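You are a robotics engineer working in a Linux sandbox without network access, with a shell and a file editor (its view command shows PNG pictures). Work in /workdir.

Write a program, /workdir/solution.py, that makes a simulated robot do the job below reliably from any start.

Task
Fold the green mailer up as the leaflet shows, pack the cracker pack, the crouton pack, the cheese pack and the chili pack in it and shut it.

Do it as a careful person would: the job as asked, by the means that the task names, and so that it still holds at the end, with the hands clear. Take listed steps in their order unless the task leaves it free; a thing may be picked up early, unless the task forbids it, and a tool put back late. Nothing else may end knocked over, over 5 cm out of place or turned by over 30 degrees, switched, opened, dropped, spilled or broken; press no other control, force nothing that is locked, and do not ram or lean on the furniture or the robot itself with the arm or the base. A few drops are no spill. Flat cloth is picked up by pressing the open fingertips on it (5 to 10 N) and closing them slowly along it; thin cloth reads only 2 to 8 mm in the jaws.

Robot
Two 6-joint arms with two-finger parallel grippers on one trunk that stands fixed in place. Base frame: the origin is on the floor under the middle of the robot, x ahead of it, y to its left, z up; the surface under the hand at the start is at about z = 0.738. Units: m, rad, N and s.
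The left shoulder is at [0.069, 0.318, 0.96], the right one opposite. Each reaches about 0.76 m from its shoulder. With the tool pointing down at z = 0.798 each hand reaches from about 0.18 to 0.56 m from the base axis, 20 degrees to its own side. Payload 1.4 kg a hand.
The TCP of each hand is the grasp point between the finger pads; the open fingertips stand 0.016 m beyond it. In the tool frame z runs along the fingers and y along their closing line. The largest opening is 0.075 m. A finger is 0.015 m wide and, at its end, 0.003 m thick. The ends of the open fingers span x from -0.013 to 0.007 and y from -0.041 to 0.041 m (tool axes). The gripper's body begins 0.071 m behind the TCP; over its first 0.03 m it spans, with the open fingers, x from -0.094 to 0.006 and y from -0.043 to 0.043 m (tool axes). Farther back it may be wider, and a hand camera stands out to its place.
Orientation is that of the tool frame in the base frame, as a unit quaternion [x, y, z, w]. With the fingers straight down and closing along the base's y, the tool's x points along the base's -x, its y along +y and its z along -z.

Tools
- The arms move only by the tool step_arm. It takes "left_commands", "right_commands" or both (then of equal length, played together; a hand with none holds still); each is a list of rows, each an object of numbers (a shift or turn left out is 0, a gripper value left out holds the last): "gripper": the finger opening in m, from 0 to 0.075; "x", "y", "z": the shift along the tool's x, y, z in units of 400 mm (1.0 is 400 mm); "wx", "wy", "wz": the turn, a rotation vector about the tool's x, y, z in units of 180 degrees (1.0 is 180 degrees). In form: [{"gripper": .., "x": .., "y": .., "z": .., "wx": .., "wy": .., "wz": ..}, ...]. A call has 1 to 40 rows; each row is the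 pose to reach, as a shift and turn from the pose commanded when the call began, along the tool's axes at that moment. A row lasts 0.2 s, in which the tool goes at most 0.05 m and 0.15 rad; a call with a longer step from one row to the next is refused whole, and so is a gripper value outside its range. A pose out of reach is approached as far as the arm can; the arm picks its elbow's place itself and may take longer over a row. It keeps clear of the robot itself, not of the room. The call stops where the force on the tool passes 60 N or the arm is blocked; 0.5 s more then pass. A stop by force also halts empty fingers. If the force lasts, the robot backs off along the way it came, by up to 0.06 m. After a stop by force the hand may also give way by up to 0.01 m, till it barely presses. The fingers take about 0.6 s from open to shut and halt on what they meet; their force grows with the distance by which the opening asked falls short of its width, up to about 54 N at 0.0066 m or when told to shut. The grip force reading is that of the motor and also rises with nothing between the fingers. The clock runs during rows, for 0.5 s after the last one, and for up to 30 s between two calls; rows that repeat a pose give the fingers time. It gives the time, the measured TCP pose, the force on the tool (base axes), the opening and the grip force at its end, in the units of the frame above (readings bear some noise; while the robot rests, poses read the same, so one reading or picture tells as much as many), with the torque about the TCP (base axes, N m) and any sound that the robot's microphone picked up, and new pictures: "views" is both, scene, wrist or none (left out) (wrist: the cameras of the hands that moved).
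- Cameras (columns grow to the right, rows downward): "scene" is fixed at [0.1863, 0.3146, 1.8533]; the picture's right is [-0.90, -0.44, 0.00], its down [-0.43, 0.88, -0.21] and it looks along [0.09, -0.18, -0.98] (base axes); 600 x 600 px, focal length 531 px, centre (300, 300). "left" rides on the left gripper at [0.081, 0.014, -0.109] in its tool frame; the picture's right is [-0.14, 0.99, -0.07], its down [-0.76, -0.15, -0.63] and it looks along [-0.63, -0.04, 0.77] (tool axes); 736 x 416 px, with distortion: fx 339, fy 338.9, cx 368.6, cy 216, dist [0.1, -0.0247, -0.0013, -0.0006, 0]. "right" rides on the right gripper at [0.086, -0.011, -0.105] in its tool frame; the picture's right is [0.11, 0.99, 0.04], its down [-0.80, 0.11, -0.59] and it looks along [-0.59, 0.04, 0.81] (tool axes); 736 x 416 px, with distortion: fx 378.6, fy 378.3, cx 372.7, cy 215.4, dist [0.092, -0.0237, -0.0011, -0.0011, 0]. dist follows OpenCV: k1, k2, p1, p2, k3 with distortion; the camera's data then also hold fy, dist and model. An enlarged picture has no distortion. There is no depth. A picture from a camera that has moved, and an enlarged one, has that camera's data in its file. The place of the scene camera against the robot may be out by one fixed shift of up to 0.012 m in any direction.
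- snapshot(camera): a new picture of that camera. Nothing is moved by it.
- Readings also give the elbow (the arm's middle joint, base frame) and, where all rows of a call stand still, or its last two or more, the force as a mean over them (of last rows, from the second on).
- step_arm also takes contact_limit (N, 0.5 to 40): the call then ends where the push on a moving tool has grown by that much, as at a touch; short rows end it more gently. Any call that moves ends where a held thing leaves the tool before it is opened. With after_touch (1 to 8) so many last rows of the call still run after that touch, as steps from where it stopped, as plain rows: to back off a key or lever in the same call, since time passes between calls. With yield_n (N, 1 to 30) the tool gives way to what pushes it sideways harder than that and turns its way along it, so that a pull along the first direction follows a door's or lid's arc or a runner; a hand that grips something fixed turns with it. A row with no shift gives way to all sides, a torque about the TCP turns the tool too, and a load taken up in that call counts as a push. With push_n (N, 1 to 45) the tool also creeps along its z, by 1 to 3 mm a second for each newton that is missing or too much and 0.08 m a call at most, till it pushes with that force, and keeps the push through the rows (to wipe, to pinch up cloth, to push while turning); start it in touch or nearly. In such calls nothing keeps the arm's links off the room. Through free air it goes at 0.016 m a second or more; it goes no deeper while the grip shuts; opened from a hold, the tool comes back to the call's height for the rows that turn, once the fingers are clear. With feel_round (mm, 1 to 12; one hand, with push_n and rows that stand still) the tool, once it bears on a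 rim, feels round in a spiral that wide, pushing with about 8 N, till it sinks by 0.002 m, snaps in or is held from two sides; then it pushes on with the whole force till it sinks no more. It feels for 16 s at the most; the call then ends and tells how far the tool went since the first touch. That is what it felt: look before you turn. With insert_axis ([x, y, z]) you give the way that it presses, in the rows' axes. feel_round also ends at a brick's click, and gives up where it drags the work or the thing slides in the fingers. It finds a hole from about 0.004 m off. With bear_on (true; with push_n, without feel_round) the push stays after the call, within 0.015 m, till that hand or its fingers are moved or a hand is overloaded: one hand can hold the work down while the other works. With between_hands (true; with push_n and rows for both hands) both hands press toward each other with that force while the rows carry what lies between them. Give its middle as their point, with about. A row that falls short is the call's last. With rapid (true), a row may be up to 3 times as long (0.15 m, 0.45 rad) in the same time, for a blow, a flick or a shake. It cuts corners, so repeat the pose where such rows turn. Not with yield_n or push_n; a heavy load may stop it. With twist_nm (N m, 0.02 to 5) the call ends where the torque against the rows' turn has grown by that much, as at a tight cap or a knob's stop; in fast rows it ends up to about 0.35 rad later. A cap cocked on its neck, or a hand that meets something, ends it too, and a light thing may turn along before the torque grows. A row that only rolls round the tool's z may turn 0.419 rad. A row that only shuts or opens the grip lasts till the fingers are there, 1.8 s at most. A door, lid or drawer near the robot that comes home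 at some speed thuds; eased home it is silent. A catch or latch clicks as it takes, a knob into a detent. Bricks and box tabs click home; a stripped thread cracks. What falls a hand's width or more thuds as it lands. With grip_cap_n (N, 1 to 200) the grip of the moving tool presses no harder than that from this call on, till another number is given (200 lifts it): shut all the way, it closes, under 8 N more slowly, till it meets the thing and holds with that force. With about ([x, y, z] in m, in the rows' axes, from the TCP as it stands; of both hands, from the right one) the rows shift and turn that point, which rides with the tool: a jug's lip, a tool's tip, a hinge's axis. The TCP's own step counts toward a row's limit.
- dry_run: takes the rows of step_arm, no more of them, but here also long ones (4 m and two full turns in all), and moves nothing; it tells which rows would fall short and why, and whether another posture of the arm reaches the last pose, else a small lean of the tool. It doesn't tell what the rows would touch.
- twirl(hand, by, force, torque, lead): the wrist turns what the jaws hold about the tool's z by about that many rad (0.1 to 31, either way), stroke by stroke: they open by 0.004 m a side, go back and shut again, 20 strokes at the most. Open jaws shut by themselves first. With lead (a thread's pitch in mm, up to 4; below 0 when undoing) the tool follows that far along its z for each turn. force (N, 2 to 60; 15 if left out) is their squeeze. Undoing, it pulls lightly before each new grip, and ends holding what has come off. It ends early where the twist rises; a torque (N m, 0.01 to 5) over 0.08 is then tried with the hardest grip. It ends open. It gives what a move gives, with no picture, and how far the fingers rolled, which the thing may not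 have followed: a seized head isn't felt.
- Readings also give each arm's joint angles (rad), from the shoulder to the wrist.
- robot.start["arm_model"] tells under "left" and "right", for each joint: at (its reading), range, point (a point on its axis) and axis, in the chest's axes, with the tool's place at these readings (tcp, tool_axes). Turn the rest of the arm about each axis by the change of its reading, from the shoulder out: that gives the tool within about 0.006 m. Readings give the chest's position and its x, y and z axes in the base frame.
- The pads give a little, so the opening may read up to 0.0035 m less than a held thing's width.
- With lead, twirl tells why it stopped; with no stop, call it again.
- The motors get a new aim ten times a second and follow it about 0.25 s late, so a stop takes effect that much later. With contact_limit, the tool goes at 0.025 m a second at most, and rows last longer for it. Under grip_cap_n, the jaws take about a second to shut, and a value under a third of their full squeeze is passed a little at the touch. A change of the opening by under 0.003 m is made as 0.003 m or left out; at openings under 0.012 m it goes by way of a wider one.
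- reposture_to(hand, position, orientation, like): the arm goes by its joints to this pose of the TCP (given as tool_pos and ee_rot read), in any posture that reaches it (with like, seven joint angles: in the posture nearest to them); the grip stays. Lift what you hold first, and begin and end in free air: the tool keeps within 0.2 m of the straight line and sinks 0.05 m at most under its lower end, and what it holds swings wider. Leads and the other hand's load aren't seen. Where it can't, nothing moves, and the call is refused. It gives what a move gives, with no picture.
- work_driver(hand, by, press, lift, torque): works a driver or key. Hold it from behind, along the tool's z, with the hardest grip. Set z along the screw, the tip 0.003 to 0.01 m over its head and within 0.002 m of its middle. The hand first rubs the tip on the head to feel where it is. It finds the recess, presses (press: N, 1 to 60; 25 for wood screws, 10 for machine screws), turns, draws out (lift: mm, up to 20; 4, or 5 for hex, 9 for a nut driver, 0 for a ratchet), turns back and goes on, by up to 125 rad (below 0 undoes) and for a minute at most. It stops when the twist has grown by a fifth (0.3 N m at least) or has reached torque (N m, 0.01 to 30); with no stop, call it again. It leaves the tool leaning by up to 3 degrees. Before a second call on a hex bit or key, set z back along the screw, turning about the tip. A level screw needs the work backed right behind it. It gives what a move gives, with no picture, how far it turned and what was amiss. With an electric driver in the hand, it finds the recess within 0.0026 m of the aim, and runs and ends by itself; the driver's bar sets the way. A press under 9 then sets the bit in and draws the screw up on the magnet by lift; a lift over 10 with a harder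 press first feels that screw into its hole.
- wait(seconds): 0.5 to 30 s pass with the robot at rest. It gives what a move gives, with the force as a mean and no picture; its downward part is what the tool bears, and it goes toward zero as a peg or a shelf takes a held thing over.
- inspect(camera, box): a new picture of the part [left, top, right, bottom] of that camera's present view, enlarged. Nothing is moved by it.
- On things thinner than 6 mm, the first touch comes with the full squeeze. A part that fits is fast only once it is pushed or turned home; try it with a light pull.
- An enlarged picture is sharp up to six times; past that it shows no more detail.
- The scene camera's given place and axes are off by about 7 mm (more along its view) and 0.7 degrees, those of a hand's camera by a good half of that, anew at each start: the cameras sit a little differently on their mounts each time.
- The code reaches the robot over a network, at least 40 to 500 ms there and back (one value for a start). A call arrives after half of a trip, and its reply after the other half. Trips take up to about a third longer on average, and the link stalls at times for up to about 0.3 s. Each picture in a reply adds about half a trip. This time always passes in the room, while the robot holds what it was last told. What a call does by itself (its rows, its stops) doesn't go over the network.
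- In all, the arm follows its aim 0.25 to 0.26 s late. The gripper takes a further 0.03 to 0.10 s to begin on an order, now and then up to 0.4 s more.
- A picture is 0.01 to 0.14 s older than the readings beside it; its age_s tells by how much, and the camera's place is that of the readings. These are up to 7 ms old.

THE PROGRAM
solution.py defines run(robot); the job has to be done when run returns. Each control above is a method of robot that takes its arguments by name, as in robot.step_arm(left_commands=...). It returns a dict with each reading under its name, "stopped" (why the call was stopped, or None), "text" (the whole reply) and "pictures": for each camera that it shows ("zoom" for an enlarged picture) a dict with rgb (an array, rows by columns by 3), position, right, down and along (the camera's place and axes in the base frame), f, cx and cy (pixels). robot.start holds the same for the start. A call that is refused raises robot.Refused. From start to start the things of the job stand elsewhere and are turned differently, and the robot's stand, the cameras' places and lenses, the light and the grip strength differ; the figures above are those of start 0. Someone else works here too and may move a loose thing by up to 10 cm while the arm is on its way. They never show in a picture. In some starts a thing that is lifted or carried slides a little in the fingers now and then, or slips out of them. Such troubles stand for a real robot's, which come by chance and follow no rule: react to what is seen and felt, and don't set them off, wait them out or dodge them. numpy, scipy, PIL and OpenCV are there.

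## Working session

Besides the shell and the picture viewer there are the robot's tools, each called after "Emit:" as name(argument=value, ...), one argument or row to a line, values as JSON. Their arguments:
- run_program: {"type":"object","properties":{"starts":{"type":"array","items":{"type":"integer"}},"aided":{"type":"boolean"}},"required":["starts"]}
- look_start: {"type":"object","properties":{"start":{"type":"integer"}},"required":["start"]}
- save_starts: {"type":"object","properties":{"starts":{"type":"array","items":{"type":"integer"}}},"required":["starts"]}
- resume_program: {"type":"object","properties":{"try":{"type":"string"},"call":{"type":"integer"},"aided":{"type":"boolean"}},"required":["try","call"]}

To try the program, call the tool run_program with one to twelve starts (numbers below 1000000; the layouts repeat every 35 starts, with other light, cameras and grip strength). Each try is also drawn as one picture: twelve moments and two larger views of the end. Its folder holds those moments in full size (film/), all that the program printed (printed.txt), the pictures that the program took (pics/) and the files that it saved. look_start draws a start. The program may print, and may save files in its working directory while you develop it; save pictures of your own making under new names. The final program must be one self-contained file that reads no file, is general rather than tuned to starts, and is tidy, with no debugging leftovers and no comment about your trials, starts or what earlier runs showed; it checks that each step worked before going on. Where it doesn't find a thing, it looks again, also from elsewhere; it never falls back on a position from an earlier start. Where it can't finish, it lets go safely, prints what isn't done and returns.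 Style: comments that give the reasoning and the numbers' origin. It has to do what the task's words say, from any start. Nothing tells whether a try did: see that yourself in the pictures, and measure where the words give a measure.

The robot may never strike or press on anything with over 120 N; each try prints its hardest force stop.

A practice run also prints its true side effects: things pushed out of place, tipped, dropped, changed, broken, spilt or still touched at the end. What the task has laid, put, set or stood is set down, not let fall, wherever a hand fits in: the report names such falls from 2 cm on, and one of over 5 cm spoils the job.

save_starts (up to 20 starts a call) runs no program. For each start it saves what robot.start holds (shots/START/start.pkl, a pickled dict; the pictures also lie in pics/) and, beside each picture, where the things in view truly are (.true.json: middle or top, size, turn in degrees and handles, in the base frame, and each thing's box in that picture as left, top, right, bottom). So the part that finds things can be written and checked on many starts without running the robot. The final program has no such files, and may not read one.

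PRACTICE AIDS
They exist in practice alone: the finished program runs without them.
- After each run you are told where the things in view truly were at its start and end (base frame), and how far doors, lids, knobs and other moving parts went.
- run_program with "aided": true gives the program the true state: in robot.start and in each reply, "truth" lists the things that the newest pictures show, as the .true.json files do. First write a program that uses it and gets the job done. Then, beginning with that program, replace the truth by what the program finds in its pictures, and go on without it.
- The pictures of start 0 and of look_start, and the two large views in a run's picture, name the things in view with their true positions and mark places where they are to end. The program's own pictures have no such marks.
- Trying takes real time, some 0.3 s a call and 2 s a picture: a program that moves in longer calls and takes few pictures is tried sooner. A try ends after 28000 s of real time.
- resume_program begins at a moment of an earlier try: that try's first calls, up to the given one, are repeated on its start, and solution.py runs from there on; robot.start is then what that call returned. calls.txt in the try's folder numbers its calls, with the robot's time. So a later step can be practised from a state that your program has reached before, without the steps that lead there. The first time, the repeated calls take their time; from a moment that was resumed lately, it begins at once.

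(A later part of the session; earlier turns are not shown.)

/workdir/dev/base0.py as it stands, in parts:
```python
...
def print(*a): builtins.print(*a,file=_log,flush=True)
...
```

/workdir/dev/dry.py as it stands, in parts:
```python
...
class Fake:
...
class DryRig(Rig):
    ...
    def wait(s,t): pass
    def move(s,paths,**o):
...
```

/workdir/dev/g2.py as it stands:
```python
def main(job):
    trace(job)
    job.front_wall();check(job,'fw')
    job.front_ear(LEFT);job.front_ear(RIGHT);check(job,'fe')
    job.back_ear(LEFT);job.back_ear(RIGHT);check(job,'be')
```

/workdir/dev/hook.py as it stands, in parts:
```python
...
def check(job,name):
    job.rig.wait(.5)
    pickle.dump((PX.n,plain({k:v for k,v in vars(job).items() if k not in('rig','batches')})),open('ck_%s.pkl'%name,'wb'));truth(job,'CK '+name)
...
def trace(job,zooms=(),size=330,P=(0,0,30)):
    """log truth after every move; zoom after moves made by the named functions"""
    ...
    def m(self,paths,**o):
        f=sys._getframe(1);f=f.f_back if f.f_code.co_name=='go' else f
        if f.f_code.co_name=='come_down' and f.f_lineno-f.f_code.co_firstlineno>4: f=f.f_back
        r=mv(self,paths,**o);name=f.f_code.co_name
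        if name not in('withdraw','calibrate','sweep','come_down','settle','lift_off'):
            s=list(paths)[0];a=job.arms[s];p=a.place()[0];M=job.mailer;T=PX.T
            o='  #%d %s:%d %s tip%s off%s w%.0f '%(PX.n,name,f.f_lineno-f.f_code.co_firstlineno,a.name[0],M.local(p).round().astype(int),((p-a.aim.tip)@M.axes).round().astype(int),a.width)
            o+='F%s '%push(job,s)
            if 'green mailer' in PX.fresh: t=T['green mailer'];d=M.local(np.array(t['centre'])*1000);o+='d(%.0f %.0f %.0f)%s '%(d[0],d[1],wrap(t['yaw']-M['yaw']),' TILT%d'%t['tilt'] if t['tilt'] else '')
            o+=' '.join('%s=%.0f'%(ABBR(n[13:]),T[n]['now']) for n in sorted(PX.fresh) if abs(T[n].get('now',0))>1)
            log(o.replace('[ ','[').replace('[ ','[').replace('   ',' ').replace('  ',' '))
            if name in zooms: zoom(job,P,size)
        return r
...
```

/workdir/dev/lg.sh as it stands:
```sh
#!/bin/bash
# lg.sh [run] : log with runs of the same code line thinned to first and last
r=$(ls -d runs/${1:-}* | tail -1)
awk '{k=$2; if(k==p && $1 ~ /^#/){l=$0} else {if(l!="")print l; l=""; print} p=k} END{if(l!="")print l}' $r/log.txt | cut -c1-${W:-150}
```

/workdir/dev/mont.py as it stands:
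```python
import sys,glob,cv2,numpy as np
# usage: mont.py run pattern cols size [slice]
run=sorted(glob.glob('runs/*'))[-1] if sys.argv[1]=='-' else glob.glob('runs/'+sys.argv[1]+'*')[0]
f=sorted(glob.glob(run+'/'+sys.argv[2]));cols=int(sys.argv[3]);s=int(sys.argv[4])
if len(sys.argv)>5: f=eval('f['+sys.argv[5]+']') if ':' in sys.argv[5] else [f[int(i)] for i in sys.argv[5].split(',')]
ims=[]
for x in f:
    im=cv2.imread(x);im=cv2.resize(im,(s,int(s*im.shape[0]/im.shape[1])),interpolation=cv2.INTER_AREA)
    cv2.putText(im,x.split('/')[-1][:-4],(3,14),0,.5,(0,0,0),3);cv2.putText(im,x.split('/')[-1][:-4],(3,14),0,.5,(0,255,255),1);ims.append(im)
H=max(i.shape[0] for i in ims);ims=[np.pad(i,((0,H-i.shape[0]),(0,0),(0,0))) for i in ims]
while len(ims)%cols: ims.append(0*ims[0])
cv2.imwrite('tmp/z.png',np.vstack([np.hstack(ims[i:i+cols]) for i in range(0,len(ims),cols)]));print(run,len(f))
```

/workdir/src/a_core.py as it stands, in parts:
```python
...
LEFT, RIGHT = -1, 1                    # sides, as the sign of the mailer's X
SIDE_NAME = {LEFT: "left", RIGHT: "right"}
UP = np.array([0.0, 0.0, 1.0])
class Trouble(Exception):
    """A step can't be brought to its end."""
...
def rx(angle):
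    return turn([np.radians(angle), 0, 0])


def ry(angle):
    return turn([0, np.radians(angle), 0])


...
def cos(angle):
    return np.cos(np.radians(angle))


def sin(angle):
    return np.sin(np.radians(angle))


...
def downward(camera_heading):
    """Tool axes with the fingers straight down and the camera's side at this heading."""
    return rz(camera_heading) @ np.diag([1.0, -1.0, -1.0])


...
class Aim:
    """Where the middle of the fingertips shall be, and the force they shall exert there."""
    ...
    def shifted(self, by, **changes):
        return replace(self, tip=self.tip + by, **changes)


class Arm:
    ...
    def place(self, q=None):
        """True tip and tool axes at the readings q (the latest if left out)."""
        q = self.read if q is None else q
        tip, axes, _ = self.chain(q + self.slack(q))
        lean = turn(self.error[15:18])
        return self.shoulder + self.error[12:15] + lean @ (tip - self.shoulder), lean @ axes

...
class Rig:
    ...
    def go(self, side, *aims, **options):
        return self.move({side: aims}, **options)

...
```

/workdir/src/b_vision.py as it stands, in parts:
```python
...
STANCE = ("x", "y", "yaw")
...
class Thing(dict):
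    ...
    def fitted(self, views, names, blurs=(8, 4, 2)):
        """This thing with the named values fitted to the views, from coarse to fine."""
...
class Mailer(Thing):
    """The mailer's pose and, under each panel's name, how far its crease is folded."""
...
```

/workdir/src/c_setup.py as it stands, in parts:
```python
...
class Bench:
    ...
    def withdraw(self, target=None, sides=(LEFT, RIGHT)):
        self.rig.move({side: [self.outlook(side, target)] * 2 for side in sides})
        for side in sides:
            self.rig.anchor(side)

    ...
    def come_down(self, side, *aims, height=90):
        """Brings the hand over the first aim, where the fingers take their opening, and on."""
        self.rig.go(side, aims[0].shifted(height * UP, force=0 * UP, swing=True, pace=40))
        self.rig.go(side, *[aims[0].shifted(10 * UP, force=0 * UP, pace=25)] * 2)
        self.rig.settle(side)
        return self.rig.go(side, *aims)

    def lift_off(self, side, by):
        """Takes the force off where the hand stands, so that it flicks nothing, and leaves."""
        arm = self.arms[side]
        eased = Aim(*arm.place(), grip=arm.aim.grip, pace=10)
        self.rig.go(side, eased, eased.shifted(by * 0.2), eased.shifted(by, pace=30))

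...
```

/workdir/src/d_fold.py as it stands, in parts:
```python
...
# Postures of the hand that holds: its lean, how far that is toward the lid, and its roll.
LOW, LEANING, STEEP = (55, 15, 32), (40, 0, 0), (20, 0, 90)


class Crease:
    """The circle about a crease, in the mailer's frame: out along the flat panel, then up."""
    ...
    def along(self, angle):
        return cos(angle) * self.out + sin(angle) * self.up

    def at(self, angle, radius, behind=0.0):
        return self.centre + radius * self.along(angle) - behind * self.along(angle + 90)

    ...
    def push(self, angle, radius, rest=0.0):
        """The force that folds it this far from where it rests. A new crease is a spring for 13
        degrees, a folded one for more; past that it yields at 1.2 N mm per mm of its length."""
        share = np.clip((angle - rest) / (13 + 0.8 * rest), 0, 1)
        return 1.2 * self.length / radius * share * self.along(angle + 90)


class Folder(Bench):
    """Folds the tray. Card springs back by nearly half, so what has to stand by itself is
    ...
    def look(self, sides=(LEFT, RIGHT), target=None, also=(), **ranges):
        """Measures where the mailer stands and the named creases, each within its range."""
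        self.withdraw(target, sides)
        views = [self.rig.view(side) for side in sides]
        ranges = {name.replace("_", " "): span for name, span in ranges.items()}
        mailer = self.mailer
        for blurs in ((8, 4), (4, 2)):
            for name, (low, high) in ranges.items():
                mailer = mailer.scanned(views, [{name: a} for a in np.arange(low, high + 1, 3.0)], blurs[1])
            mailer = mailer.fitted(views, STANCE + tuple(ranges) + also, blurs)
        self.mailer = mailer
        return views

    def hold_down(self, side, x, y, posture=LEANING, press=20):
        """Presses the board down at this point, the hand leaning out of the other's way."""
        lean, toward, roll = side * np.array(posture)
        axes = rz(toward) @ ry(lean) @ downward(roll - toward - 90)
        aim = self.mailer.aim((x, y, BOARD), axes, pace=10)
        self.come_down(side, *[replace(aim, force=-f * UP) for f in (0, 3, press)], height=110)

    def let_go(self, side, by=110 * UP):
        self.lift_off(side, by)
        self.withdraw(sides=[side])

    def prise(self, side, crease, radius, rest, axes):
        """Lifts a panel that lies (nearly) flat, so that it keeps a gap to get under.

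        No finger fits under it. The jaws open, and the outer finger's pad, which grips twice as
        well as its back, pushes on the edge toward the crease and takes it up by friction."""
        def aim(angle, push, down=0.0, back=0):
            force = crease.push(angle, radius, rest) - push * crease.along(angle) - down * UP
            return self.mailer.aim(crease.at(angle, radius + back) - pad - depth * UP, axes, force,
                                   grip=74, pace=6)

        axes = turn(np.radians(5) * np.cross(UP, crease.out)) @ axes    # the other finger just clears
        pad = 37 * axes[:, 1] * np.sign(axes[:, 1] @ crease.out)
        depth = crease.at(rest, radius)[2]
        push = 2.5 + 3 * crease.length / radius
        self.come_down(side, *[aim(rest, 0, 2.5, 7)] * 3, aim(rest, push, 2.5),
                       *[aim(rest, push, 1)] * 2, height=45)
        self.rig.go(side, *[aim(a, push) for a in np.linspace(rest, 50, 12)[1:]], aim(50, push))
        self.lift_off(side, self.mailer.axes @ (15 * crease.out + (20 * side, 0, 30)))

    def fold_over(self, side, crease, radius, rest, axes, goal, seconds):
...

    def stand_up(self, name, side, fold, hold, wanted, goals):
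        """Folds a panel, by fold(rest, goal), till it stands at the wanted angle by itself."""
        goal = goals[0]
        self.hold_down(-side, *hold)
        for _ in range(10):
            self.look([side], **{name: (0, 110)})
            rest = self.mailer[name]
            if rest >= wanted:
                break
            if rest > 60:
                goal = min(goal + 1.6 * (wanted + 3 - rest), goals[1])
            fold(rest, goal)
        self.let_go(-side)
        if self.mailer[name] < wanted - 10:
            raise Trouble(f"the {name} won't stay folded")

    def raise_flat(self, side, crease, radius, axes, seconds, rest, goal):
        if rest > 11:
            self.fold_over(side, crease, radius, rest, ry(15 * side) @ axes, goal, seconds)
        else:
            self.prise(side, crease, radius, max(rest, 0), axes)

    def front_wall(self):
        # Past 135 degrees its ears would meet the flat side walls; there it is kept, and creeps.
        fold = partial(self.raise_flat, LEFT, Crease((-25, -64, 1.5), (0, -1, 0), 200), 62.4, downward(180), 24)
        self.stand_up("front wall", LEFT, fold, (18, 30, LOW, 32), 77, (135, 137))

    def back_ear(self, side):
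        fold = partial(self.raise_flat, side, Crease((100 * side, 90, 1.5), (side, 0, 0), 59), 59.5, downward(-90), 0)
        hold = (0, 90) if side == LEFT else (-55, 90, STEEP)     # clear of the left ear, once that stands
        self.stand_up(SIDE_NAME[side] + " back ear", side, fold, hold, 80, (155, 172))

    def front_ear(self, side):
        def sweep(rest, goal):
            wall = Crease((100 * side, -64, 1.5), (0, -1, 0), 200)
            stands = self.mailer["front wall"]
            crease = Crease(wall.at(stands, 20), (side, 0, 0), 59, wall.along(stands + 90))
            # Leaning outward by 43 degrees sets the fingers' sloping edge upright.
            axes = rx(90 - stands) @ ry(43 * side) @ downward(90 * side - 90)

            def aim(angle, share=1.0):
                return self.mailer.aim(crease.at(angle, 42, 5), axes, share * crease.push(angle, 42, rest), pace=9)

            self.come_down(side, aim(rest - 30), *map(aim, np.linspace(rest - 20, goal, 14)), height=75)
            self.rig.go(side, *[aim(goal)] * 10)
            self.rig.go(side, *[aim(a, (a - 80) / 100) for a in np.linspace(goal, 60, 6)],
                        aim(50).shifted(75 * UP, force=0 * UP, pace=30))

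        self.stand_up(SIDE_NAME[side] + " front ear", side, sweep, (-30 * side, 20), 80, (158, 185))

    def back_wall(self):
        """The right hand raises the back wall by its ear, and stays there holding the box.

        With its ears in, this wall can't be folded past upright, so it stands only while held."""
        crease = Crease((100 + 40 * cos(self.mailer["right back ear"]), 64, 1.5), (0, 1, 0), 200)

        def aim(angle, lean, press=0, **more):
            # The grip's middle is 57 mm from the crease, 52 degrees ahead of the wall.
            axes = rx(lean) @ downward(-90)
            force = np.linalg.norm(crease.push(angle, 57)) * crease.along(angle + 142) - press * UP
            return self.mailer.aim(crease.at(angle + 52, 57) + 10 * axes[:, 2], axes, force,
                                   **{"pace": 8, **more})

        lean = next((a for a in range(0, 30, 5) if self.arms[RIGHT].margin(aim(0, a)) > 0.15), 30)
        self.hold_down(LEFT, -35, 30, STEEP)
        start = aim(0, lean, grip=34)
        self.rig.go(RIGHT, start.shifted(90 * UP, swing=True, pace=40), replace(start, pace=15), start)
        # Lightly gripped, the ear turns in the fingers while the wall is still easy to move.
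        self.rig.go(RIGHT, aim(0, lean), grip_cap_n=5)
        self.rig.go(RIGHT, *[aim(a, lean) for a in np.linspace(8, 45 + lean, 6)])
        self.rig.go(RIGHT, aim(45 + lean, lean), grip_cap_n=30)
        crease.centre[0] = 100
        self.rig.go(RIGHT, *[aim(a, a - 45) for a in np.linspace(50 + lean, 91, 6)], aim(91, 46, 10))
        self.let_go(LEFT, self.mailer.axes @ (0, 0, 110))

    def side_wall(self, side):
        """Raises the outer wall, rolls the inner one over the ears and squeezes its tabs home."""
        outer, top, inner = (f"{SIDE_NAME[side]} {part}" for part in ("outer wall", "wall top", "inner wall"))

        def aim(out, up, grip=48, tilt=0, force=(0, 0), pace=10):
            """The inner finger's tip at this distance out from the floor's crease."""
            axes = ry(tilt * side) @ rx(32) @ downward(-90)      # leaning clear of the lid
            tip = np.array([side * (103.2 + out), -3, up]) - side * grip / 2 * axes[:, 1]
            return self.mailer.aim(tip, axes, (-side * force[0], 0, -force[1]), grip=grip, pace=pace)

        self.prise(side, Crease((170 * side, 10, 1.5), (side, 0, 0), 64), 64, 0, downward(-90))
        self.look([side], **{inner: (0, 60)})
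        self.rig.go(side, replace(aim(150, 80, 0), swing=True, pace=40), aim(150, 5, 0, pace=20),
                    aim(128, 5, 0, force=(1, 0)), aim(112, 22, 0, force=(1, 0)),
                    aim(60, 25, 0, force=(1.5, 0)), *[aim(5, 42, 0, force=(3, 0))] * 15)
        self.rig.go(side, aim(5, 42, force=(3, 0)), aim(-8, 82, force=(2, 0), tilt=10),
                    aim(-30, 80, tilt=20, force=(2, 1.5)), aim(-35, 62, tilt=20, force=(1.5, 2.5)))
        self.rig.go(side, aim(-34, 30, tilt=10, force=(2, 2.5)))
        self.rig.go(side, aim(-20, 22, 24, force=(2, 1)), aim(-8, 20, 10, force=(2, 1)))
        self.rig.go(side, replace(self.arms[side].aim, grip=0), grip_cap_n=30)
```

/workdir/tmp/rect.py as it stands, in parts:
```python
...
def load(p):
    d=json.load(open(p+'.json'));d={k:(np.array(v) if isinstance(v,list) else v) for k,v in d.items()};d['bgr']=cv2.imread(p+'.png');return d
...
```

```bash
cd /workdir && ls runs | tail -14; for r in 026 027 028 029; do echo $r; head -c 900 runs/${r}*/log.txt; done; cat dev/build.py; python3 - <<'E'
import json,glob
f=sorted(glob.glob('shots/8/pics/*scene*.true.json'))[0]
d=json.load(open(f));d=d if isinstance(d,list) else d.get('things',d)
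print(d[:3] if isinstance(d,list) else d)
E
```

```text
018_start8
019_start8
020_start8
021_start8
022_start8
023_start8
024_start8
025_start8
026_start8
027_start8
028_start8
029_start8
030_start8
031_start8
026
   > 142 left hand out of reach, approached as far as the arm can: row 5 (row 5: the arm would meet the other arm; short by 0.021 m and 0.0
   > 143 left hand out of reach, approached as far as the arm can: row 1 (row 1: the arm would meet the other arm; short by 0.04 m and 0.10
   > 147 right hand out of reach, approached as far as the arm can: row 1 (row 1: the arm would meet the other arm; short by 0.009 m and 0.
fw (50, 9, 7, 2.5, 1) (71 -1|-0.2 -2.4|-0.5 -6.1) (52 1|-4.5 0.4|-4.2 0.0) (20 41|-0.8 1.7|0.6 0.8)0 rest 0.0 -1
   > 164 left hand out of reach, approached as far as the arm can: row 5 (row 5: the arm would meet the other arm; short by 0.012 m and 0.0
fw (50, 9, 9, 2.5, 1) (70 -1|-0.1 -2.7|0.5 -6.2) (46 2|-5.7 0.7|-5.0 -0.3) (14 37|-0.4 2.8|-0.6 -0.4)0 rest 0.0 0
   > 189 left hand out of reach, approached as far as the arm can: row 9 (row 9: the arm would meet the other arm027
 #132 hold_down:5 r tip[2 -5 1] off[2 0 -2] w0 F[-1.1 0. -18.3] d(-2 -1 1) 
LOOK 0.2s #134 t=258 est(366.0 1.9 -87.3) d(0.0 2.1 -3.1 1.3) tilt0 
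 #139 prise:16 l tip[-27 -94 5] off[-2 8 1] w50 F[0.5 5.1 -1. ] d(0 4 0) 
 #140 prise:18 l tip[-22 -44 55] off[3 31 0] w50 F[0.2 -0.6 1.3] d(0 5 0) 
   > 141 left hand out of reach, approached as far as the arm can: row 4 (row 4: the arm would meet the other arm; short by 0.008 m and 0.0
LOOK 0.2s #144 t=273 est(371.9 1.7 -88.3) d(-0.9 0.3 -3.1 1.3) tilt0 fw=0/3 
 #148 prise:16 l tip[-24 -99 4] off[1 3 0] w50 F[-0.2 6. -2.3] d(-0 -1 1) 
 #149 prise:18 l tip[-17 -44 53] off[8 31 2] w50 F[-0.3 0. -0.4] d(-0 3 -1) 
   > 150 left hand out of reach, approached as far as the arm can: row 4 (row 4: the arm would meet the other arm; short by 0.01 m and 0.0 
LOOK 0.2s #153 t=287 est(375.8 0.0 -90.0) d(-0.8 2.0 -3.1 1.0) tilt0 fw=0/3 
 #156 prise:16 l tip028
   > 136 left hand out of reach, approached as far as the arm can: row 6 (row 6: the arm would meet the other arm; short by 0.008 m and 0.0
   > 147 left hand out of reach, approached as far as the arm can: row 4 (row 4: the arm would meet the other arm; short by 0.006 m and 0.0
fw (50, 9, 7, 2.5, 3) (72 -1|-0.6 -4.4) (59 1|-6.4 -3.6) (58 2|-6.3 -1.3)2 (58 6|-6.4 -0.5)5 (58 10|-6.6 -0.4)9 (57 14|-6.7 0.8)12 (56 17|-6.6 1.3)15 (23 38|-1.8 -1.2)0 rest 0.0
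   > 148 left hand out of reach, approached as far as the arm can: row 1 (row 1: the arm would meet the other arm; short by 0.041 m and 0.1
fw (50, 20, 7, 2.5, 3) (71 -0|-0.7 -3.8) (60 1|-7.1 -4.0) (59 3|-6.5 -0.5)1 (59 7|-7.0 -0.7)5 (59 10|-6.5 1.3)8 (58 14|-7.0 0.9)12 (33 29|-0.9 2.3)0 rest 0.0
   > 165 left hand out of reach, approached as far as the arm can: row 6 (row 6: the arm would meet the other arm; short by 0.026 m and 0.0
   >029
   > 134 left hand out of reach, approached as far as the arm can: row 6 (row 6: the arm would meet the other arm; short by 0.008 m and 0.0
t: 259.5
left_tool_pos: [0.2539, 0.0314, 0.8661]
left_ee_rot: [0.656, 0.753, 0.037, 0.04]
left_ft_force: [0.2, 1.5, -0.2]
left_torque: [0.02, 0.03, 0.02]
left_width: 0.0498
left_grasp_force: 0.0
left_joint angles: [1.044, 0.408, 0.0, 1.796, 0.885, 1.667, -0.393]
left_elbow: [0.123, 0.192, 1.2019]
left hand out of reach, approached as far as the arm can: row 6 (row 6: the arm would meet the other arm; short by 0.008 m and 0.017 rad)
right_tool_pos: [0.3598, -0.0085, 0.7542]
right_ee_rot: [-0.285, 0.842, 0.458, -0.004]
right_ft_force: [1.2, 1.6, 26.5]
right_torque: [0.07, 0.17, -0.06]
right_widt
[ -30.8 -107.1   99.5]
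real 25 cpu 1
import sys,glob,base64,zlib,pickle
# build.py final | build.py exp [run checkpoint]
src=''.join(open(f).read() for f in sorted(glob.glob('src/*.py')))
if sys.argv[1]!='final':
    st=None
    if len(sys.argv)>2:
        r=glob.glob('runs/'+sys.argv[2]+'*')[0];b=open(r+'/ck_%s.pkl'%sys.argv[3],'rb').read();st=base64.b64encode(zlib.compress(b)).decode();print(r,'call',pickle.loads(b)[0])
    src+='STATE=%r\n'%st+open('dev/hook.py').read()+open('dev/%s.py'%sys.argv[1]).read()
open('solution.py','w').write(src.rstrip()+'\n');compile(src,'solution.py','exec')
[{'name': 'green mailer', 'centre': [0.374, 0.178, 0.75], 'size': [0.206, 0.128, 0.003], 'yaw': -50.0, 'tilt': 0, 'foot_top_z': [0.748, 0.751], 'box': [261, 308, 395, 371]}, {'name': 'cracker pack', 'centre': [0.361, -0.101, 0.757], 'size': [0.075, 0.048, 0.017], 'yaw': 89.0, 'tilt': 0, 'foot_top_z': [0.748, 0.765], 'box': [347, 265, 380, 288]}, {'name': 'green mailer inside', 'top': [0.377, 0.18, 0.751], 'size': [0.162, 0.101], 'yaw': -50.0}]
```

```bash
cd /workdir && python3 - <<'E'
import re
s=open('src/d_fold.py').read()
s=s.replace('''        mailer = self.mailer
        for blurs in ((8, 4), (4, 2)):
''','''        mailer = self.mailer.fitted(views, STANCE + also, (8, 4))
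        for blurs in ((8, 4), (4, 2)):
''')
s=s.replace('''        self.come_down(side, *[aim(rest, 0, 2.5, 7)] * 3, aim(rest, push, 2.5),
                       *[aim(rest, push, 1)] * 2, height=45)
        self.rig.go(side, *[aim(a, push) for a in np.linspace(rest, 50, 12)[1:]], aim(50, push))
        self.lift_off(side, self.mailer.axes @ (15 * crease.out + (20 * side, 0, 30)))
''','''        self.come_down(side, *[aim(rest, 0, 2.5, 7)] * 3, height=45)
        aims = [aim(rest, push, 2.5), aim(rest, push, 1), aim(rest, push, 1),
                *[aim(a, push) for a in np.linspace(rest, 50, 12)[1:]], aim(50, push), aim(50, 0)]
        # The blank slides from about 9 N on, so the hand that holds it pushes back.
        hold = self.arms[-side].aim
        self.rig.move({side: aims, -side: [replace(hold, force=hold.force - a.force * (0.7, 0.7, 0))
                                           for a in aims[:-1]] + [hold]})
        self.lift_off(side, self.mailer.axes @ (15 * crease.out + (20 * side, 0, 30)))
''')
i=s.index('    def stand_up(');j=s.index('    def raise_flat(')
s=s[:i]+'''    def stand_up(self, name, side, fold, wanted, goals, also=()):
        """Folds a panel of the held blank, by fold(rest, goal), till it stands at the wanted
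        angle by itself."""
        goal = goals[0]
        self.look([side], also=also)
        for _ in range(10):
            rest = self.mailer[name]
            if rest >= wanted:
                break
            if rest > 60:
                goal = min(goal + 1.6 * (wanted + 3 - rest), goals[1])
            fold(rest, goal)
            self.look([side], also=also, **{name: (0, 110)})
        self.let_go(-side)
        if self.mailer[name] < wanted - 10:
            raise Trouble(f"the {name} won't stay folded")

'''+s[j:]
s=s.replace('''    def let_go(self, side, by=110 * UP):
        self.lift_off(side, by)
''','''    def let_go(self, side, by=110 * UP):
        arm = self.arms[side]
        if arm.width > 1:
            eased = Aim(*arm.place())
            self.rig.go(side, eased, replace(eased, grip=25))
        self.lift_off(side, by)
''')
s=s.replace('''        self.stand_up("front wall", LEFT, fold, (18, 30, LOW, 32), 77, (135, 137))
''','''        self.hold_down(RIGHT, 18, 30, LOW, 32)
        self.stand_up("front wall", LEFT, fold, 77, (135, 137))
''')
s=s.replace('''        hold = (0, 90) if side == LEFT else (-55, 90, STEEP)     # clear of the left ear, once that stands
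        self.stand_up(SIDE_NAME[side] + " back ear", side, fold, hold, 80, (155, 172))
''','''        self.hold_down(-side, *((0, 90) if side == LEFT else (-55, 90, STEEP)))     # clear of the left ear, once that stands
        self.stand_up(SIDE_NAME[side] + " back ear", side, fold, 80, (155, 172))
''')
i=s.index('    def front_ear(');j=s.index('    def back_wall(')
s=s[:i]+'''    def front_ear(self, side):
        """Sweeps the ear round against the standing wall, which the other hand grips: pushed
        outward even lightly, the wall would lose some of its fold."""
        def wall(x):
            return Crease((x, -64, 1.5), (0, -1, 0), 200)

        def axes(hand, stands):
            # Leaning outward by 43 degrees sets the fingers' sloping edge upright.
            return rx(90 - stands) @ ry(43 * hand) @ downward(90 * hand - 90)

        def grip(stands, press=0, **more):
            return self.mailer.aim(wall(-25 * side).at(stands, 35), axes(-side, stands), -press * UP, pace=10, **more)

        def sweep(rest, goal):
            stands = self.mailer["front wall"]
            crease = Crease(wall(100 * side).at(stands, 20), (side, 0, 0), 59, wall(0).along(stands + 90))

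            def aim(angle, share=1.0):
                return self.mailer.aim(crease.at(angle, 42, 5), axes(side, stands),
                                       share * crease.push(angle, 42, rest), pace=9)

            self.come_down(side, aim(rest - 30), *map(aim, np.linspace(rest - 20, goal, 14)), height=75)
            self.rig.go(side, *[aim(goal)] * 10)
            self.rig.go(side, *[aim(a, (a - 80) / 100) for a in np.linspace(goal, 60, 6)],
                        aim(50).shifted(75 * UP, force=0 * UP, pace=30))

        stands = self.mailer["front wall"]
        self.come_down(-side, grip(stands, grip=36), height=65)
        self.rig.go(-side, grip(stands), grip(stands), grip(88), grip(88, 10), grip_cap_n=BOARD_GRIP)
        self.mailer["front wall"] = 88
        self.stand_up(SIDE_NAME[side] + " front ear", side, sweep, 80, (152, 180), ("front wall",))
        self.look(also=("front wall",))

'''+s[j:]
s=s.replace('LOW, LEANING, STEEP = (55, 15, 32), (40, 0, 0), (20, 0, 90)\n','LOW, LEANING, STEEP = (55, 15, 32), (40, 0, 0), (20, 0, 90)\nBOARD_GRIP = 30\n')
s=s.replace('self.hold_down(LEFT, -35, 30, STEEP)\n','self.hold_down(LEFT, -35, 0, STEEP)\n        self.look([RIGHT])\n')
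s=s.replace('''        start = aim(0, lean, grip=34)
        self.rig.go(RIGHT, start.shifted(90 * UP, swing=True, pace=40), replace(start, pace=15), start)
''','''        self.come_down(RIGHT, aim(0, lean, grip=34), height=60)
''').replace('aim(91, 46, 10))\n        self.let_go(LEFT, self.mailer.axes @ (0, 0, 110))','aim(91, 46, 12))\n        self.mailer["back wall"] = 90\n        self.let_go(LEFT)')
i=s.index('    def side_wall(')
s=s[:i]+'''    def lift_side(self, side):
        """Breaks the crease of a flat outer wall, so that the wall stays half raised."""
        outer, top, inner = (f"{SIDE_NAME[side]} {part}" for part in ("outer wall", "wall top", "inner wall"))
        crease = Crease((103.2 * side, 0, 1.5), (side, 0, 0), 130)

        def aim(tip, force, lean=52):
            return self.mailer.aim(tip, ry(lean * side) @ downward(-90), force, pace=9)

        self.hold_down(-side, -10 * side, 5)
        self.look([side])
        self.prise(side, Crease((135 * side, 0, 1.5), (side, 0, 0), 64), 99, 0, downward(-90))
        self.look([side], also=(top,))
        # The fingers slide under the raised edge like a spatula.
        self.come_down(side, *[aim(crease.at(0, r), -1.5 * UP - f * crease.out) for r, f in ((145, 0), (130, 1), (70, 2.5))], height=45)
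        self.rig.go(side, *[aim(crease.at(a, 55, 3), crease.push(a, 55)) for a in np.linspace(10, 50, 5)])
        self.rig.go(side, *[aim(crease.at(a, 50, 3), crease.push(a, 50)) for a in np.linspace(60, 92, 4)])
        self.rig.wait(3)
        self.rig.go(side, aim(crease.at(40, 55, 3), 0 * UP), aim(crease.at(15, 130), 0 * UP))
        self.lift_off(side, 90 * UP)
        self.look([side], also=(top,), **{outer: (0, 70)})
        self.let_go(-side)

    def roll_side(self, side):
        """Raises the outer wall, rolls the inner one over the ears and squeezes its tabs home."""
        def aim(out, up, grip=42, tilt=30, force=(0, 0), pace=8):
            """The inner finger's tip at this distance out from the floor's crease."""
            axes = ry(tilt * side) @ rx(30) @ downward(-90)      # leaning clear of the lid
            tip = np.array([side * (103.2 + out), 0, up]) - side * grip / 2 * axes[:, 1]
            return self.mailer.aim(tip, axes, (-side * force[0], 0, -force[1]), grip=grip, pace=pace)

        def over(angle, **more):
            return aim(-34 * sin(angle) + 4 * cos(angle) - 4 * sin(angle), 66 + 38 * cos(angle) + 2 * sin(angle),
                       force=4.2 * np.array([cos(angle), sin(angle)]), **more)

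        self.come_down(side, aim(125, 32, 0, 50), height=80)
        self.rig.go(side, aim(60, 32, 0, 50, (1, 0)), aim(25, 45, 0, 45, (2, 0)), aim(4, 52, 0, 35, (3, 0)))
        self.rig.go(side, aim(4, 52, 42, 35, (3, 0)), over(0))
        self.rig.go(side, *map(over, (15, 30, 45)))
        self.rig.go(side, *map(over, (60, 75, 90)))
        self.rig.go(side, aim(-36, 50, tilt=22, force=(1, 4)))
        self.rig.go(side, aim(-34, 30, 38, tilt=10, force=(1, 4)))
        self.rig.go(side, aim(-22, 20, 25, 3, force=(1, 2)), aim(-10, 18, 12, 0, force=(1, 1)))
        self.rig.go(side, replace(self.arms[side].aim, grip=0), grip_cap_n=BOARD_GRIP)
'''
open('src/d_fold.py','w').write(s+'\n\n')
h=open('dev/hook.py').read()
h=h.replace("if name not in('withdraw','calibrate','sweep','come_down','settle','lift_off'):","if name not in('withdraw','calibrate','come_down','settle','lift_off'):")
open('dev/hook.py','w').write(h)
E
cat > dev/dry_steps.py <<'E'
Rig=DryRig;SEQ={}
job=Folder(Fake());job.fakew=0;job.mailer=Mailer(x=float(sys.argv[1]),y=float(sys.argv[2]),z=740,yaw=float(sys.argv[3]));job.rig.quiet='q' in sys.argv[4:]
def look(sides=(LEFT,RIGHT),target=None,also=(),**r):
    for n in r: job.mailer[n]=SEQ.setdefault(n,[88] if 'front ear' in n else [45] if 'outer' in n else [25,84]).pop(0)
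    job.withdraw(target,sides)
job.look=look;job.withdraw();M=lambda **k:job.mailer.update({n.replace('_',' '):v for n,v in k.items()})
for s in('job.front_wall()','job.front_ear(LEFT)','job.front_ear(RIGHT)','M(left_back_ear=88,right_back_ear=88)','job.lift_side(LEFT)','job.back_wall()','M(left_outer_wall=90,left_wall_top=90,left_inner_wall=90)','job.roll_side(LEFT)'):
    print(s);exec(s)
E
python3 dev/dry.py 380 0 -90
```

```text
job.front_wall()
   come_down   r finger~floor 11@0
   prise  ARMS 26@12 qc r finger~floor 11@0
   come_down   l finger~front wall 10@2
   lift_off   r finger~floor 11@0
job.front_ear(LEFT)
   come_down   r cam~right front ear 12@0
   come_down   r cam~right front ear 5@0
   front_ear   r finger~front wall 1@0; r cam~right front ear 5@0
   come_down   l finger~left front ear 0@3
   sweep   l finger~left front ear 4@0
   lift_off   r finger~front wall 1@0; r cam~right front ear 5@0
job.front_ear(RIGHT)
   front_ear   l finger~front wall 1@0
   come_down   r finger~right front ear 0@3
   sweep   r finger~right front ear 4@0
   lift_off   l finger~front wall 1@0
M(left_back_ear=88,right_back_ear=88)
job.lift_side(LEFT)
   come_down   r rail~right back ear 3@0
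   come_down   r rail~right back ear 0@0; r wrist~right back ear 11@0
   prise   r rail~right back ear 0@0; r wrist~right back ear 11@0
   lift_off   r rail~right back ear 0@0; r wrist~right back ear 11@0
job.back_wall()
   come_down   l cam~left inner wall 11@0
   come_down   l cam~left inner wall 4@0
   back_wall   r finger~right back ear 3@0
   back_wall   r finger~right back ear 4@0
   back_wall  ARMS 28@4 qa r finger~right front ear 3@5
   lift_off  ARMS 8@2 qa l cam~left inner wall 4@0; l wrist~tuck flap 0@0
M(left_outer_wall=90,left_wall_top=90,left_inner_wall=90)
job.roll_side(LEFT)
   roll_side   l finger~left wall top 9@2
   roll_side   l finger~left outer wall 10@0
   roll_side   l finger~left outer wall 7@0
   roll_side   l finger~left outer wall 3@0; l finger~left wall top 2@1
   roll_side   l finger~left wall top 1@0
```

```bash
cd /workdir && python3 - <<'E'
s=open('src/d_fold.py').read()
s=s.replace('LOW, LEANING, STEEP = (55, 15, 32), (40, 0, 0), (20, 0, 90)','LOW, LEANING, STEEP, BACKWARD = (55, 15, 32), (40, 0, 0), (20, 0, 90), (33, -62, 0)')
s=s.replace('self.hold_down(LEFT, -35, 0, STEEP)','self.hold_down(LEFT, -15, 0, BACKWARD)').replace('self.hold_down(-side, -10 * side, 5)','self.hold_down(-side, -15 * side, 0, BACKWARD)')
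s=s.replace('def axes(hand, stands):','def axes(hand, stands, lean=43):').replace('ry(43 * hand)','ry(lean * hand)').replace('axes(-side, stands), -press','axes(-side, stands, 32), -press')
open('src/d_fold.py','w').write(s)
E
python3 dev/dry.py 380 0 -90 | tail -n +6 | grep -v "finger~"
cat > dev/g3.py <<'E'
def main(job):
    trace(job,zooms=('lift_side','back_wall','roll_side'),size=420)
    job.mailer.update({'right front ear':0,'front wall':74})
    job.look(also=('front wall',))
    job.front_ear(RIGHT);check(job,'fe')
    job.lift_side(LEFT);check(job,'ls')
    job.back_wall();check(job,'bw')
    job.roll_side(LEFT);check(job,'rl')
E
python3 dev/build.py g3 031 be
```

```text
job.front_ear(LEFT)
job.front_ear(RIGHT)
M(left_back_ear=88,right_back_ear=88)
job.lift_side(LEFT)
job.back_wall()
M(left_outer_wall=90,left_wall_top=90,left_inner_wall=90)
job.roll_side(LEFT)
runs/031_start8 call 252
```

Emit:
resume_program(
  try="031_start8",
  call=252,
  aided=true,
)

```text
start 8: the program ran to its end; ended at 668 s after 100 calls; force stops 0; side effects: tb box right back ear is still touched; tb box left inner is still touched; picture: runs/032_start8/film.png
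truly, at the start (base frame, m): green mailer middle [0.374, 0.178, 0.75], turned -50.0 degrees; cracker pack middle [0.361, -0.101, 0.757], turned 89.0 degrees; green mailer inside top [0.377, 0.18, 0.751], turned -50.0 degrees; crouton pack middle [0.461, 0.555, 0.757], turned -126.0 degrees; cheese pack middle [0.566, 0.522, 0.757], turned -176.0 degrees; chili pack middle [0.421, -0.282, 0.757], turned 89.0 degrees; green mailer left outer wall middle [0.287, 0.281, 0.75], turned to 0.0 degrees (shut 90.0, open 0.0); green mailer left wall top middle [0.265, 0.308, 0.75], turned to 0.0 degrees (shut 90.0, open 0.0); green mailer left front ear middle [0.219, 0.216, 0.75], turned to -0.0 degrees (shut 90.0, open 0.0); green mailer left inner wall middle [0.243, 0.334, 0.75], turned to 0.0 degrees (shut 90.0, open 0.0); green mailer left back ear middle [0.363, 0.337, 0.75], turned to 0.0 degrees (shut 90.0, open 0.0); green mailer front wall middle [0.301, 0.116, 0.75], turned to 0.0 degrees (shut 90.0, open 0.0); green mailer right front ear middle [0.384, 0.019, 0.75], turned to -0.0 degrees (shut 90.0, open 0.0); green mailer back wall middle [0.447, 0.239, 0.75], turned to -0.0 degrees (shut 90.0, open 0.0); green mailer left lid wing middle [0.446, 0.389, 0.75], turned to 0.0 degrees (shut 90.0, open 0.0); green mailer right outer wall middle [0.461, 0.074, 0.75], turned to 0.0 degrees (shut 90.0, open 0.0)
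truly, at the end (base frame, m): green mailer middle [0.402, -0.048, 0.75], turned -102.0 degrees; cracker pack middle [0.42, -0.402, 0.757], turned -13.0 degrees; green mailer inside top [0.406, -0.049, 0.751], turned -102.0 degrees; crouton pack middle [0.461, 0.555, 0.757], turned -126.0 degrees; cheese pack middle [0.566, 0.522, 0.757], turned -176.0 degrees; chili pack middle [0.494, -0.327, 0.757], turned 176.0 degrees; green mailer left inner wall middle [0.415, 0.014, 0.824], turned to 64.9 degrees (shut 90.0, open 0.0); green mailer right back ear middle [0.436, -0.157, 0.791], turned to 89.6 degrees (shut 90.0, open 0.0); green mailer left wall top middle [0.421, 0.045, 0.816], turned to 8.2 degrees (shut 90.0, open 0.0); green mailer left outer wall middle [0.422, 0.049, 0.781], turned to 97.2 degrees (shut 90.0, open 0.0); green mailer left back ear middle [0.475, 0.032, 0.79], turned to 103.7 degrees (shut 90.0, open 0.0); green mailer right outer wall middle [0.375, -0.18, 0.75], turned to 0.6 degrees (shut 90.0, open 0.0); green mailer left front ear middle [0.371, 0.048, 0.787], turned to 115.5 degrees (shut 90.0, open 0.0); green mailer right front ear middle [0.336, -0.136, 0.788], turned to 91.5 degrees (shut 90.0, open 0.0); green mailer right wall top middle [0.368, -0.214, 0.75], turned to 0.0 degrees (shut 90.0, open 0.0); green mailer right lid wing middle [0.507, -0.188, 0.857], turned to 0.2 degrees (shut 90.0, open 0.0)
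truly, parts that move: green mailer left outer wall turns from 90 (shut) to 0 (open) degrees: 0 at the start, 0 to 99.1 on the way, 97.2 at the end; green mailer left wall top turns from 90 (shut) to 0 (open) degrees: 0 at the start, 0 to 23.9 on the way, 8.2 at the end; green mailer left front ear turns from 90 (shut) to 0 (open) degrees: -0 at the start, -1.4 to 160.5 on the way, 115.5 at the end; green mailer left inner wall turns from 90 (shut) to 0 (open) degrees: 0 at the start, -0.8 to 64.9 on the way, 64.9 at the end; green mailer left back ear turns from 90 (shut) to 0 (open) degrees: 0 at the start, 0 to 155.2 on the way, 103.7 at the end; green mailer front wall turns from 90 (shut) to 0 (open) degrees: 0 at the start, 0 to 135 on the way, 80.1 at the end; green mailer right front ear turns from 90 (shut) to 0 (open) degrees: -0 at the start, -1.4 to 162 on the way, 91.5 at the end; green mailer back wall turns from 90 (shut) to 0 (open) degrees: -0 at the start, -0.2 to 57.4 on the way, 57.4 at the end
```

```bash
cd /workdir && W=170 dev/lg.sh | head -70; python3 dev/mont.py - 'pics/*zoom.png' 6 280
```

```text
LOOK 0.4s #255 t=506 est(381.6 -4.2 -90.2) d(-1.6 1.2 -3.1 0.2) tilt0 fw=74/72 lfe=90/90 lbe=88/89 rfe=-1/0 rbe=?/87 
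 #258 front_ear:27 l tip[-25 -75 36] off[0 0 2] w36 F[1.4 1.2 -2.8] d(-1 -2 0) fw=74 lbe=88 lfe=90 rbe=87 rfe=-1
 #259 front_ear:28 l tip[-26 -66 36] off[-1 -1 -1] w3 F[-0.5 -0.5 -7.8] d(-0 -1 0) fw=88 lbe=88 lfe=90 rbe=87 rfe=-1
LOOK 0.2s #261 t=516 est(382.6 -3.9 -90.4) d(-1.6 -0.1 -3.1 0.4) tilt0 fw=88/87 lfe=90/90 lbe=88/89 rfe=-1/0 rbe=87/87 
 #264 sweep:8 r tip[66 -43 22] off[1 -2 -1] w0 F[-1.7 -1.1 -2.5] d(-1 0 2) fw=87 lfe=90 rbe=87 rfe=162
 #265 sweep:9 r tip[66 -43 22] off[1 -2 -1] w0 F[-1.6 -1.1 -2.4] d(-1 0 2) fw=87 lfe=90 rbe=87 rfe=162
 #266 sweep:10 r tip[132 -39 95] off[1 -2 -3] w0 F[0.5 0. 1.6] d(-1 0 2) fw=87 lfe=90 rbe=87 rfe=92
LOOK 0.3s #268 t=535 est(385.3 -2.1 -89.3) d(-2.3 -0.9 -3.1 1.3) tilt0 fw=87/87 lfe=90/90 lbe=88/89 rfe=92/90 rbe=87/87 
 #269 let_go:4 l tip[-24 -69 37] off[1 -1 1] w25 F[0.1 0.3 -0.8] d(1 -2 0) fw=80 lbe=88 lfe=90 rbe=87 rfe=92
LOOK 0.4s #274 t=542 est(386.1 -3.1 -89.3) d(-3.1 0.1 -3.1 0.3) tilt0 fw=80/79 lfe=90/90 lbe=?/89 rfe=92/90 rbe=87/87 
CK fe #275 t=544 est(386.1 -3.1 -89.3) d(-3.1 0.1 -3.1 0.3) tilt0 fw=80/79 lfe=90/90 lbe=?/89 rfe=92/90 rbe=87/87 
 #280 hold_down:5 r tip[18 -5 -1] off[3 -5 -4] w0 F[-0.8 1.6 -21.5] d(-1 -2 0) fw=80 lbe=88 lfe=90 rbe=87 rfe=92
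LOOK 0.1s #282 t=555 est(387.7 -4.1 -89.0) d(-3.7 2.1 -3.1 -0.0) tilt0 fw=80/79 lfe=90/90 lbe=88/89 rfe=92/90 rbe=87/87 
 #286 prise:14 l tip[-205 -1 3] off[-1 -1 0] w75 F[0.3 0.1 -3.4] d(-2 -4 -0) fw=80 lbe=88 lfe=90 rbe=87 rfe=92
 #287 prise:19 l tip[-167 -2 75] off[-6 -2 -4] w75 F[1.5 0.1 0.9] d(-2 -4 -0) fw=80 lbe=88 lfe=90 liw=12 low=18 lwt=24 rbe=87 rfe=92
LOOK 0.2s #290 t=573 est(387.0 -5.6 -89.5) d(-3.0 3.6 -3.1 0.5) tilt0 fw=80/79 lfe=90/90 lbe=88/89 low=2/0 lwt=?/7 rfe=92/90 rbe=87/87 
 #293 lift_side:13 l tip[-211 16 2] off[-38 16 1] w0 F[21.6 1.3 -12.2] d(8 -0 -2) fw=80 lfe=90 liw=1 lwt=10 rbe=87 rfe=92
 #296 lift_side:14 l tip[-139 2 46] off[2 2 5] w0 F[2.6 -0.5 -0.4] d(31 2 -4) fw=80 lbe=88 lfe=90 liw=5 low=31 lwt=16 rbe=87 rfe=92
 #298 lift_side:15 l tip[-101 -1 63] off[3 -1 11] w0 F[3.9 0.6 -2.5] d(31 2 -4) fw=80 lbe=88 lfe=90 liw=1 low=64 lwt=12 rbe=87 rfe=92
 #301 lift_side:17 l tip[-227 0 36] off[2 0 1] w0 F[-1. -0. 0.5] d(31 2 -4) fw=80 lbe=88 lfe=90 liw=1 low=33 lwt=10 rbe=87 rfe=92
LOOK 0.4s #305 t=598 est(394.7 -25.5 -97.3) d(-5.7 -11.5 -3.1 4.3) tilt0 fw=80/79 lfe=90/90 lbe=88/89 low=33/28 lwt=10/-135 rfe=92/90 rbe=87/87 
CK ls #308 t=606 est(394.7 -25.5 -97.3) d(-5.7 -11.5 -3.1 4.3) tilt0 fw=80/79 lfe=90/90 lbe=?/89 low=33/28 lwt=10/-135 liw=1/0 rfe=92/90 rbe=87/87 
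 #312 hold_down:5 l tip[-20 -4 0] off[-5 -4 -3] w0 F[0.7 0.2 -20.3] d(13 -4 4) fw=80 lbe=88 lfe=90 liw=1 low=33 lwt=10 rbe=87 rfe=92
LOOK 0.2s #314 t=616 est(393.5 -36.8 -94.3) d(-4.5 -1.2 -3.1 1.3) tilt0 fw=80/79 lfe=90/90 lbe=88/89 low=33/28 lwt=10/-135 liw=1/0 rfe=92/90 rbe=87/87 
 #319 back_wall:16 r tip[101 100 39] off[-1 1 2] w35 F[-0.2 0.1 -3.1] d(2 -4 1) fw=80 lbe=88 lfe=90 low=33 lwt=10 rbe=87
 #321 back_wall:18 r tip[102 99 37] off[0 0 0] w3 F[-0.1 0.1 -1.5] d(2 -4 1) fw=80 lbe=88 lfe=90 low=33 lwt=10 rbe=90
 #323 back_wall:19 r tip[108 72 43] off[5 15 -5] w3 F[-0.9 -6. -0.6] d(4 -11 -3) bw=10 fw=80 lbe=88 lfe=90 low=33 lwt=10 rbe=91
 #325 back_wall:20 r tip[108 71 43] off[5 14 -5] w2 F[-0.9 -6.2 0.7] d(4 -11 -3) bw=11 fw=80 lbe=88 lfe=90 low=33 lwt=10 rbe=91
 #327 back_wall:22 r tip[107 30 39] off[7 5 10] w2 F[-2.4 3. -23. ] d(4 -10 -3) bw=57 fw=80 lbe=88 lfe=90 low=32 rbe=91 rfe=92
CK bw #331 t=644 est(393.5 -36.8 -94.3) d(-11.5 -4.2 -3.1 -1.7) tilt0 fw=80/79 bw=57/90 l=-2/0 lfe=?/90 lbe=88/89 low=?/28 lwt=?/-135 rfe=92/90 rbe=92/87 
 #334 roll_side:12 l tip[-228 0 32] off[0 0 0] w0 F[-0.1 0.2 0.5] d(5 -12 -1) bw=57 liw=1 low=32 lwt=10 rbe=92 rfe=92
 #336 roll_side:13 l tip[-104 -4 51] off[3 -4 -1] w0 F[2.9 0.7 -1.5] d(6 -13 0) lbe=88 lfe=90 low=84 lwt=8 rbe=93 rfe=92
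 #338 roll_side:14 l tip[-112 -4 96] off[14 -4 2] w42 F[0.8 -0. -0.2] d(10 -17 3) TILT2 lbe=88 lfe=90 liw=1 low=85 lwt=10 rbe=96 rfe=92 row=2
 #340 roll_side:15 l tip[-93 -5 84] off[4 -5 1] w42 F[3.4 1.7 -5.4] d(10 -17 3) lbe=98 lfe=106 liw=8 low=93 lwt=21 rbe=95 rfe=92
 #342 roll_side:16 l tip[-79 -1 69] off[4 -1 11] w42 F[4.2 4.3 -12.6] d(9 -15 2) lbe=104 lfe=128 liw=51 low=97 lwt=12 rbe=94 rfe=92
 #344 roll_side:17 l tip[-76 9 68] off[10 9 26] w42 F[7.1 7.1 -19.3] d(10 -8 -1) lbe=105 lfe=130 liw=59 low=98 lwt=8 rbe=93 rfe=92
 #346 roll_side:18 l tip[-70 26 72] off[18 26 45] w38 F[5.1 6.4 -19.6] d(13 4 -6) lbe=107 lfe=131 liw=60 low=99 lwt=8 rbe=91 rfe=92
 #348 roll_side:19 l tip[-61 32 76] off[38 32 58] w14 F[2. 7.2 -18.4] d(12 7 -7) lbe=107 lfe=129 liw=61 low=99 lwt=8 rbe=90 rfe=92
 #350 roll_side:20 l tip[-57 35 77] off[42 35 59] w0 F[1.4 6. -17.1] d(11 9 -8) lbe=105 lfe=121 liw=64 low=98 lwt=8 rbe=90 rfe=92
CK rl #352 t=668 est(393.5 -36.8 -94.3) d(8.5 -11.2 -3.1 -7.7) tilt0 fw=?/79 bw=?/90 lfe=116/90 lbe=104/89 low=97/28 lwt=8/-135 liw=65/0 rfe=92/90 rbe=90/87 
real 224 cpu 4
runs/032_start8 18
```

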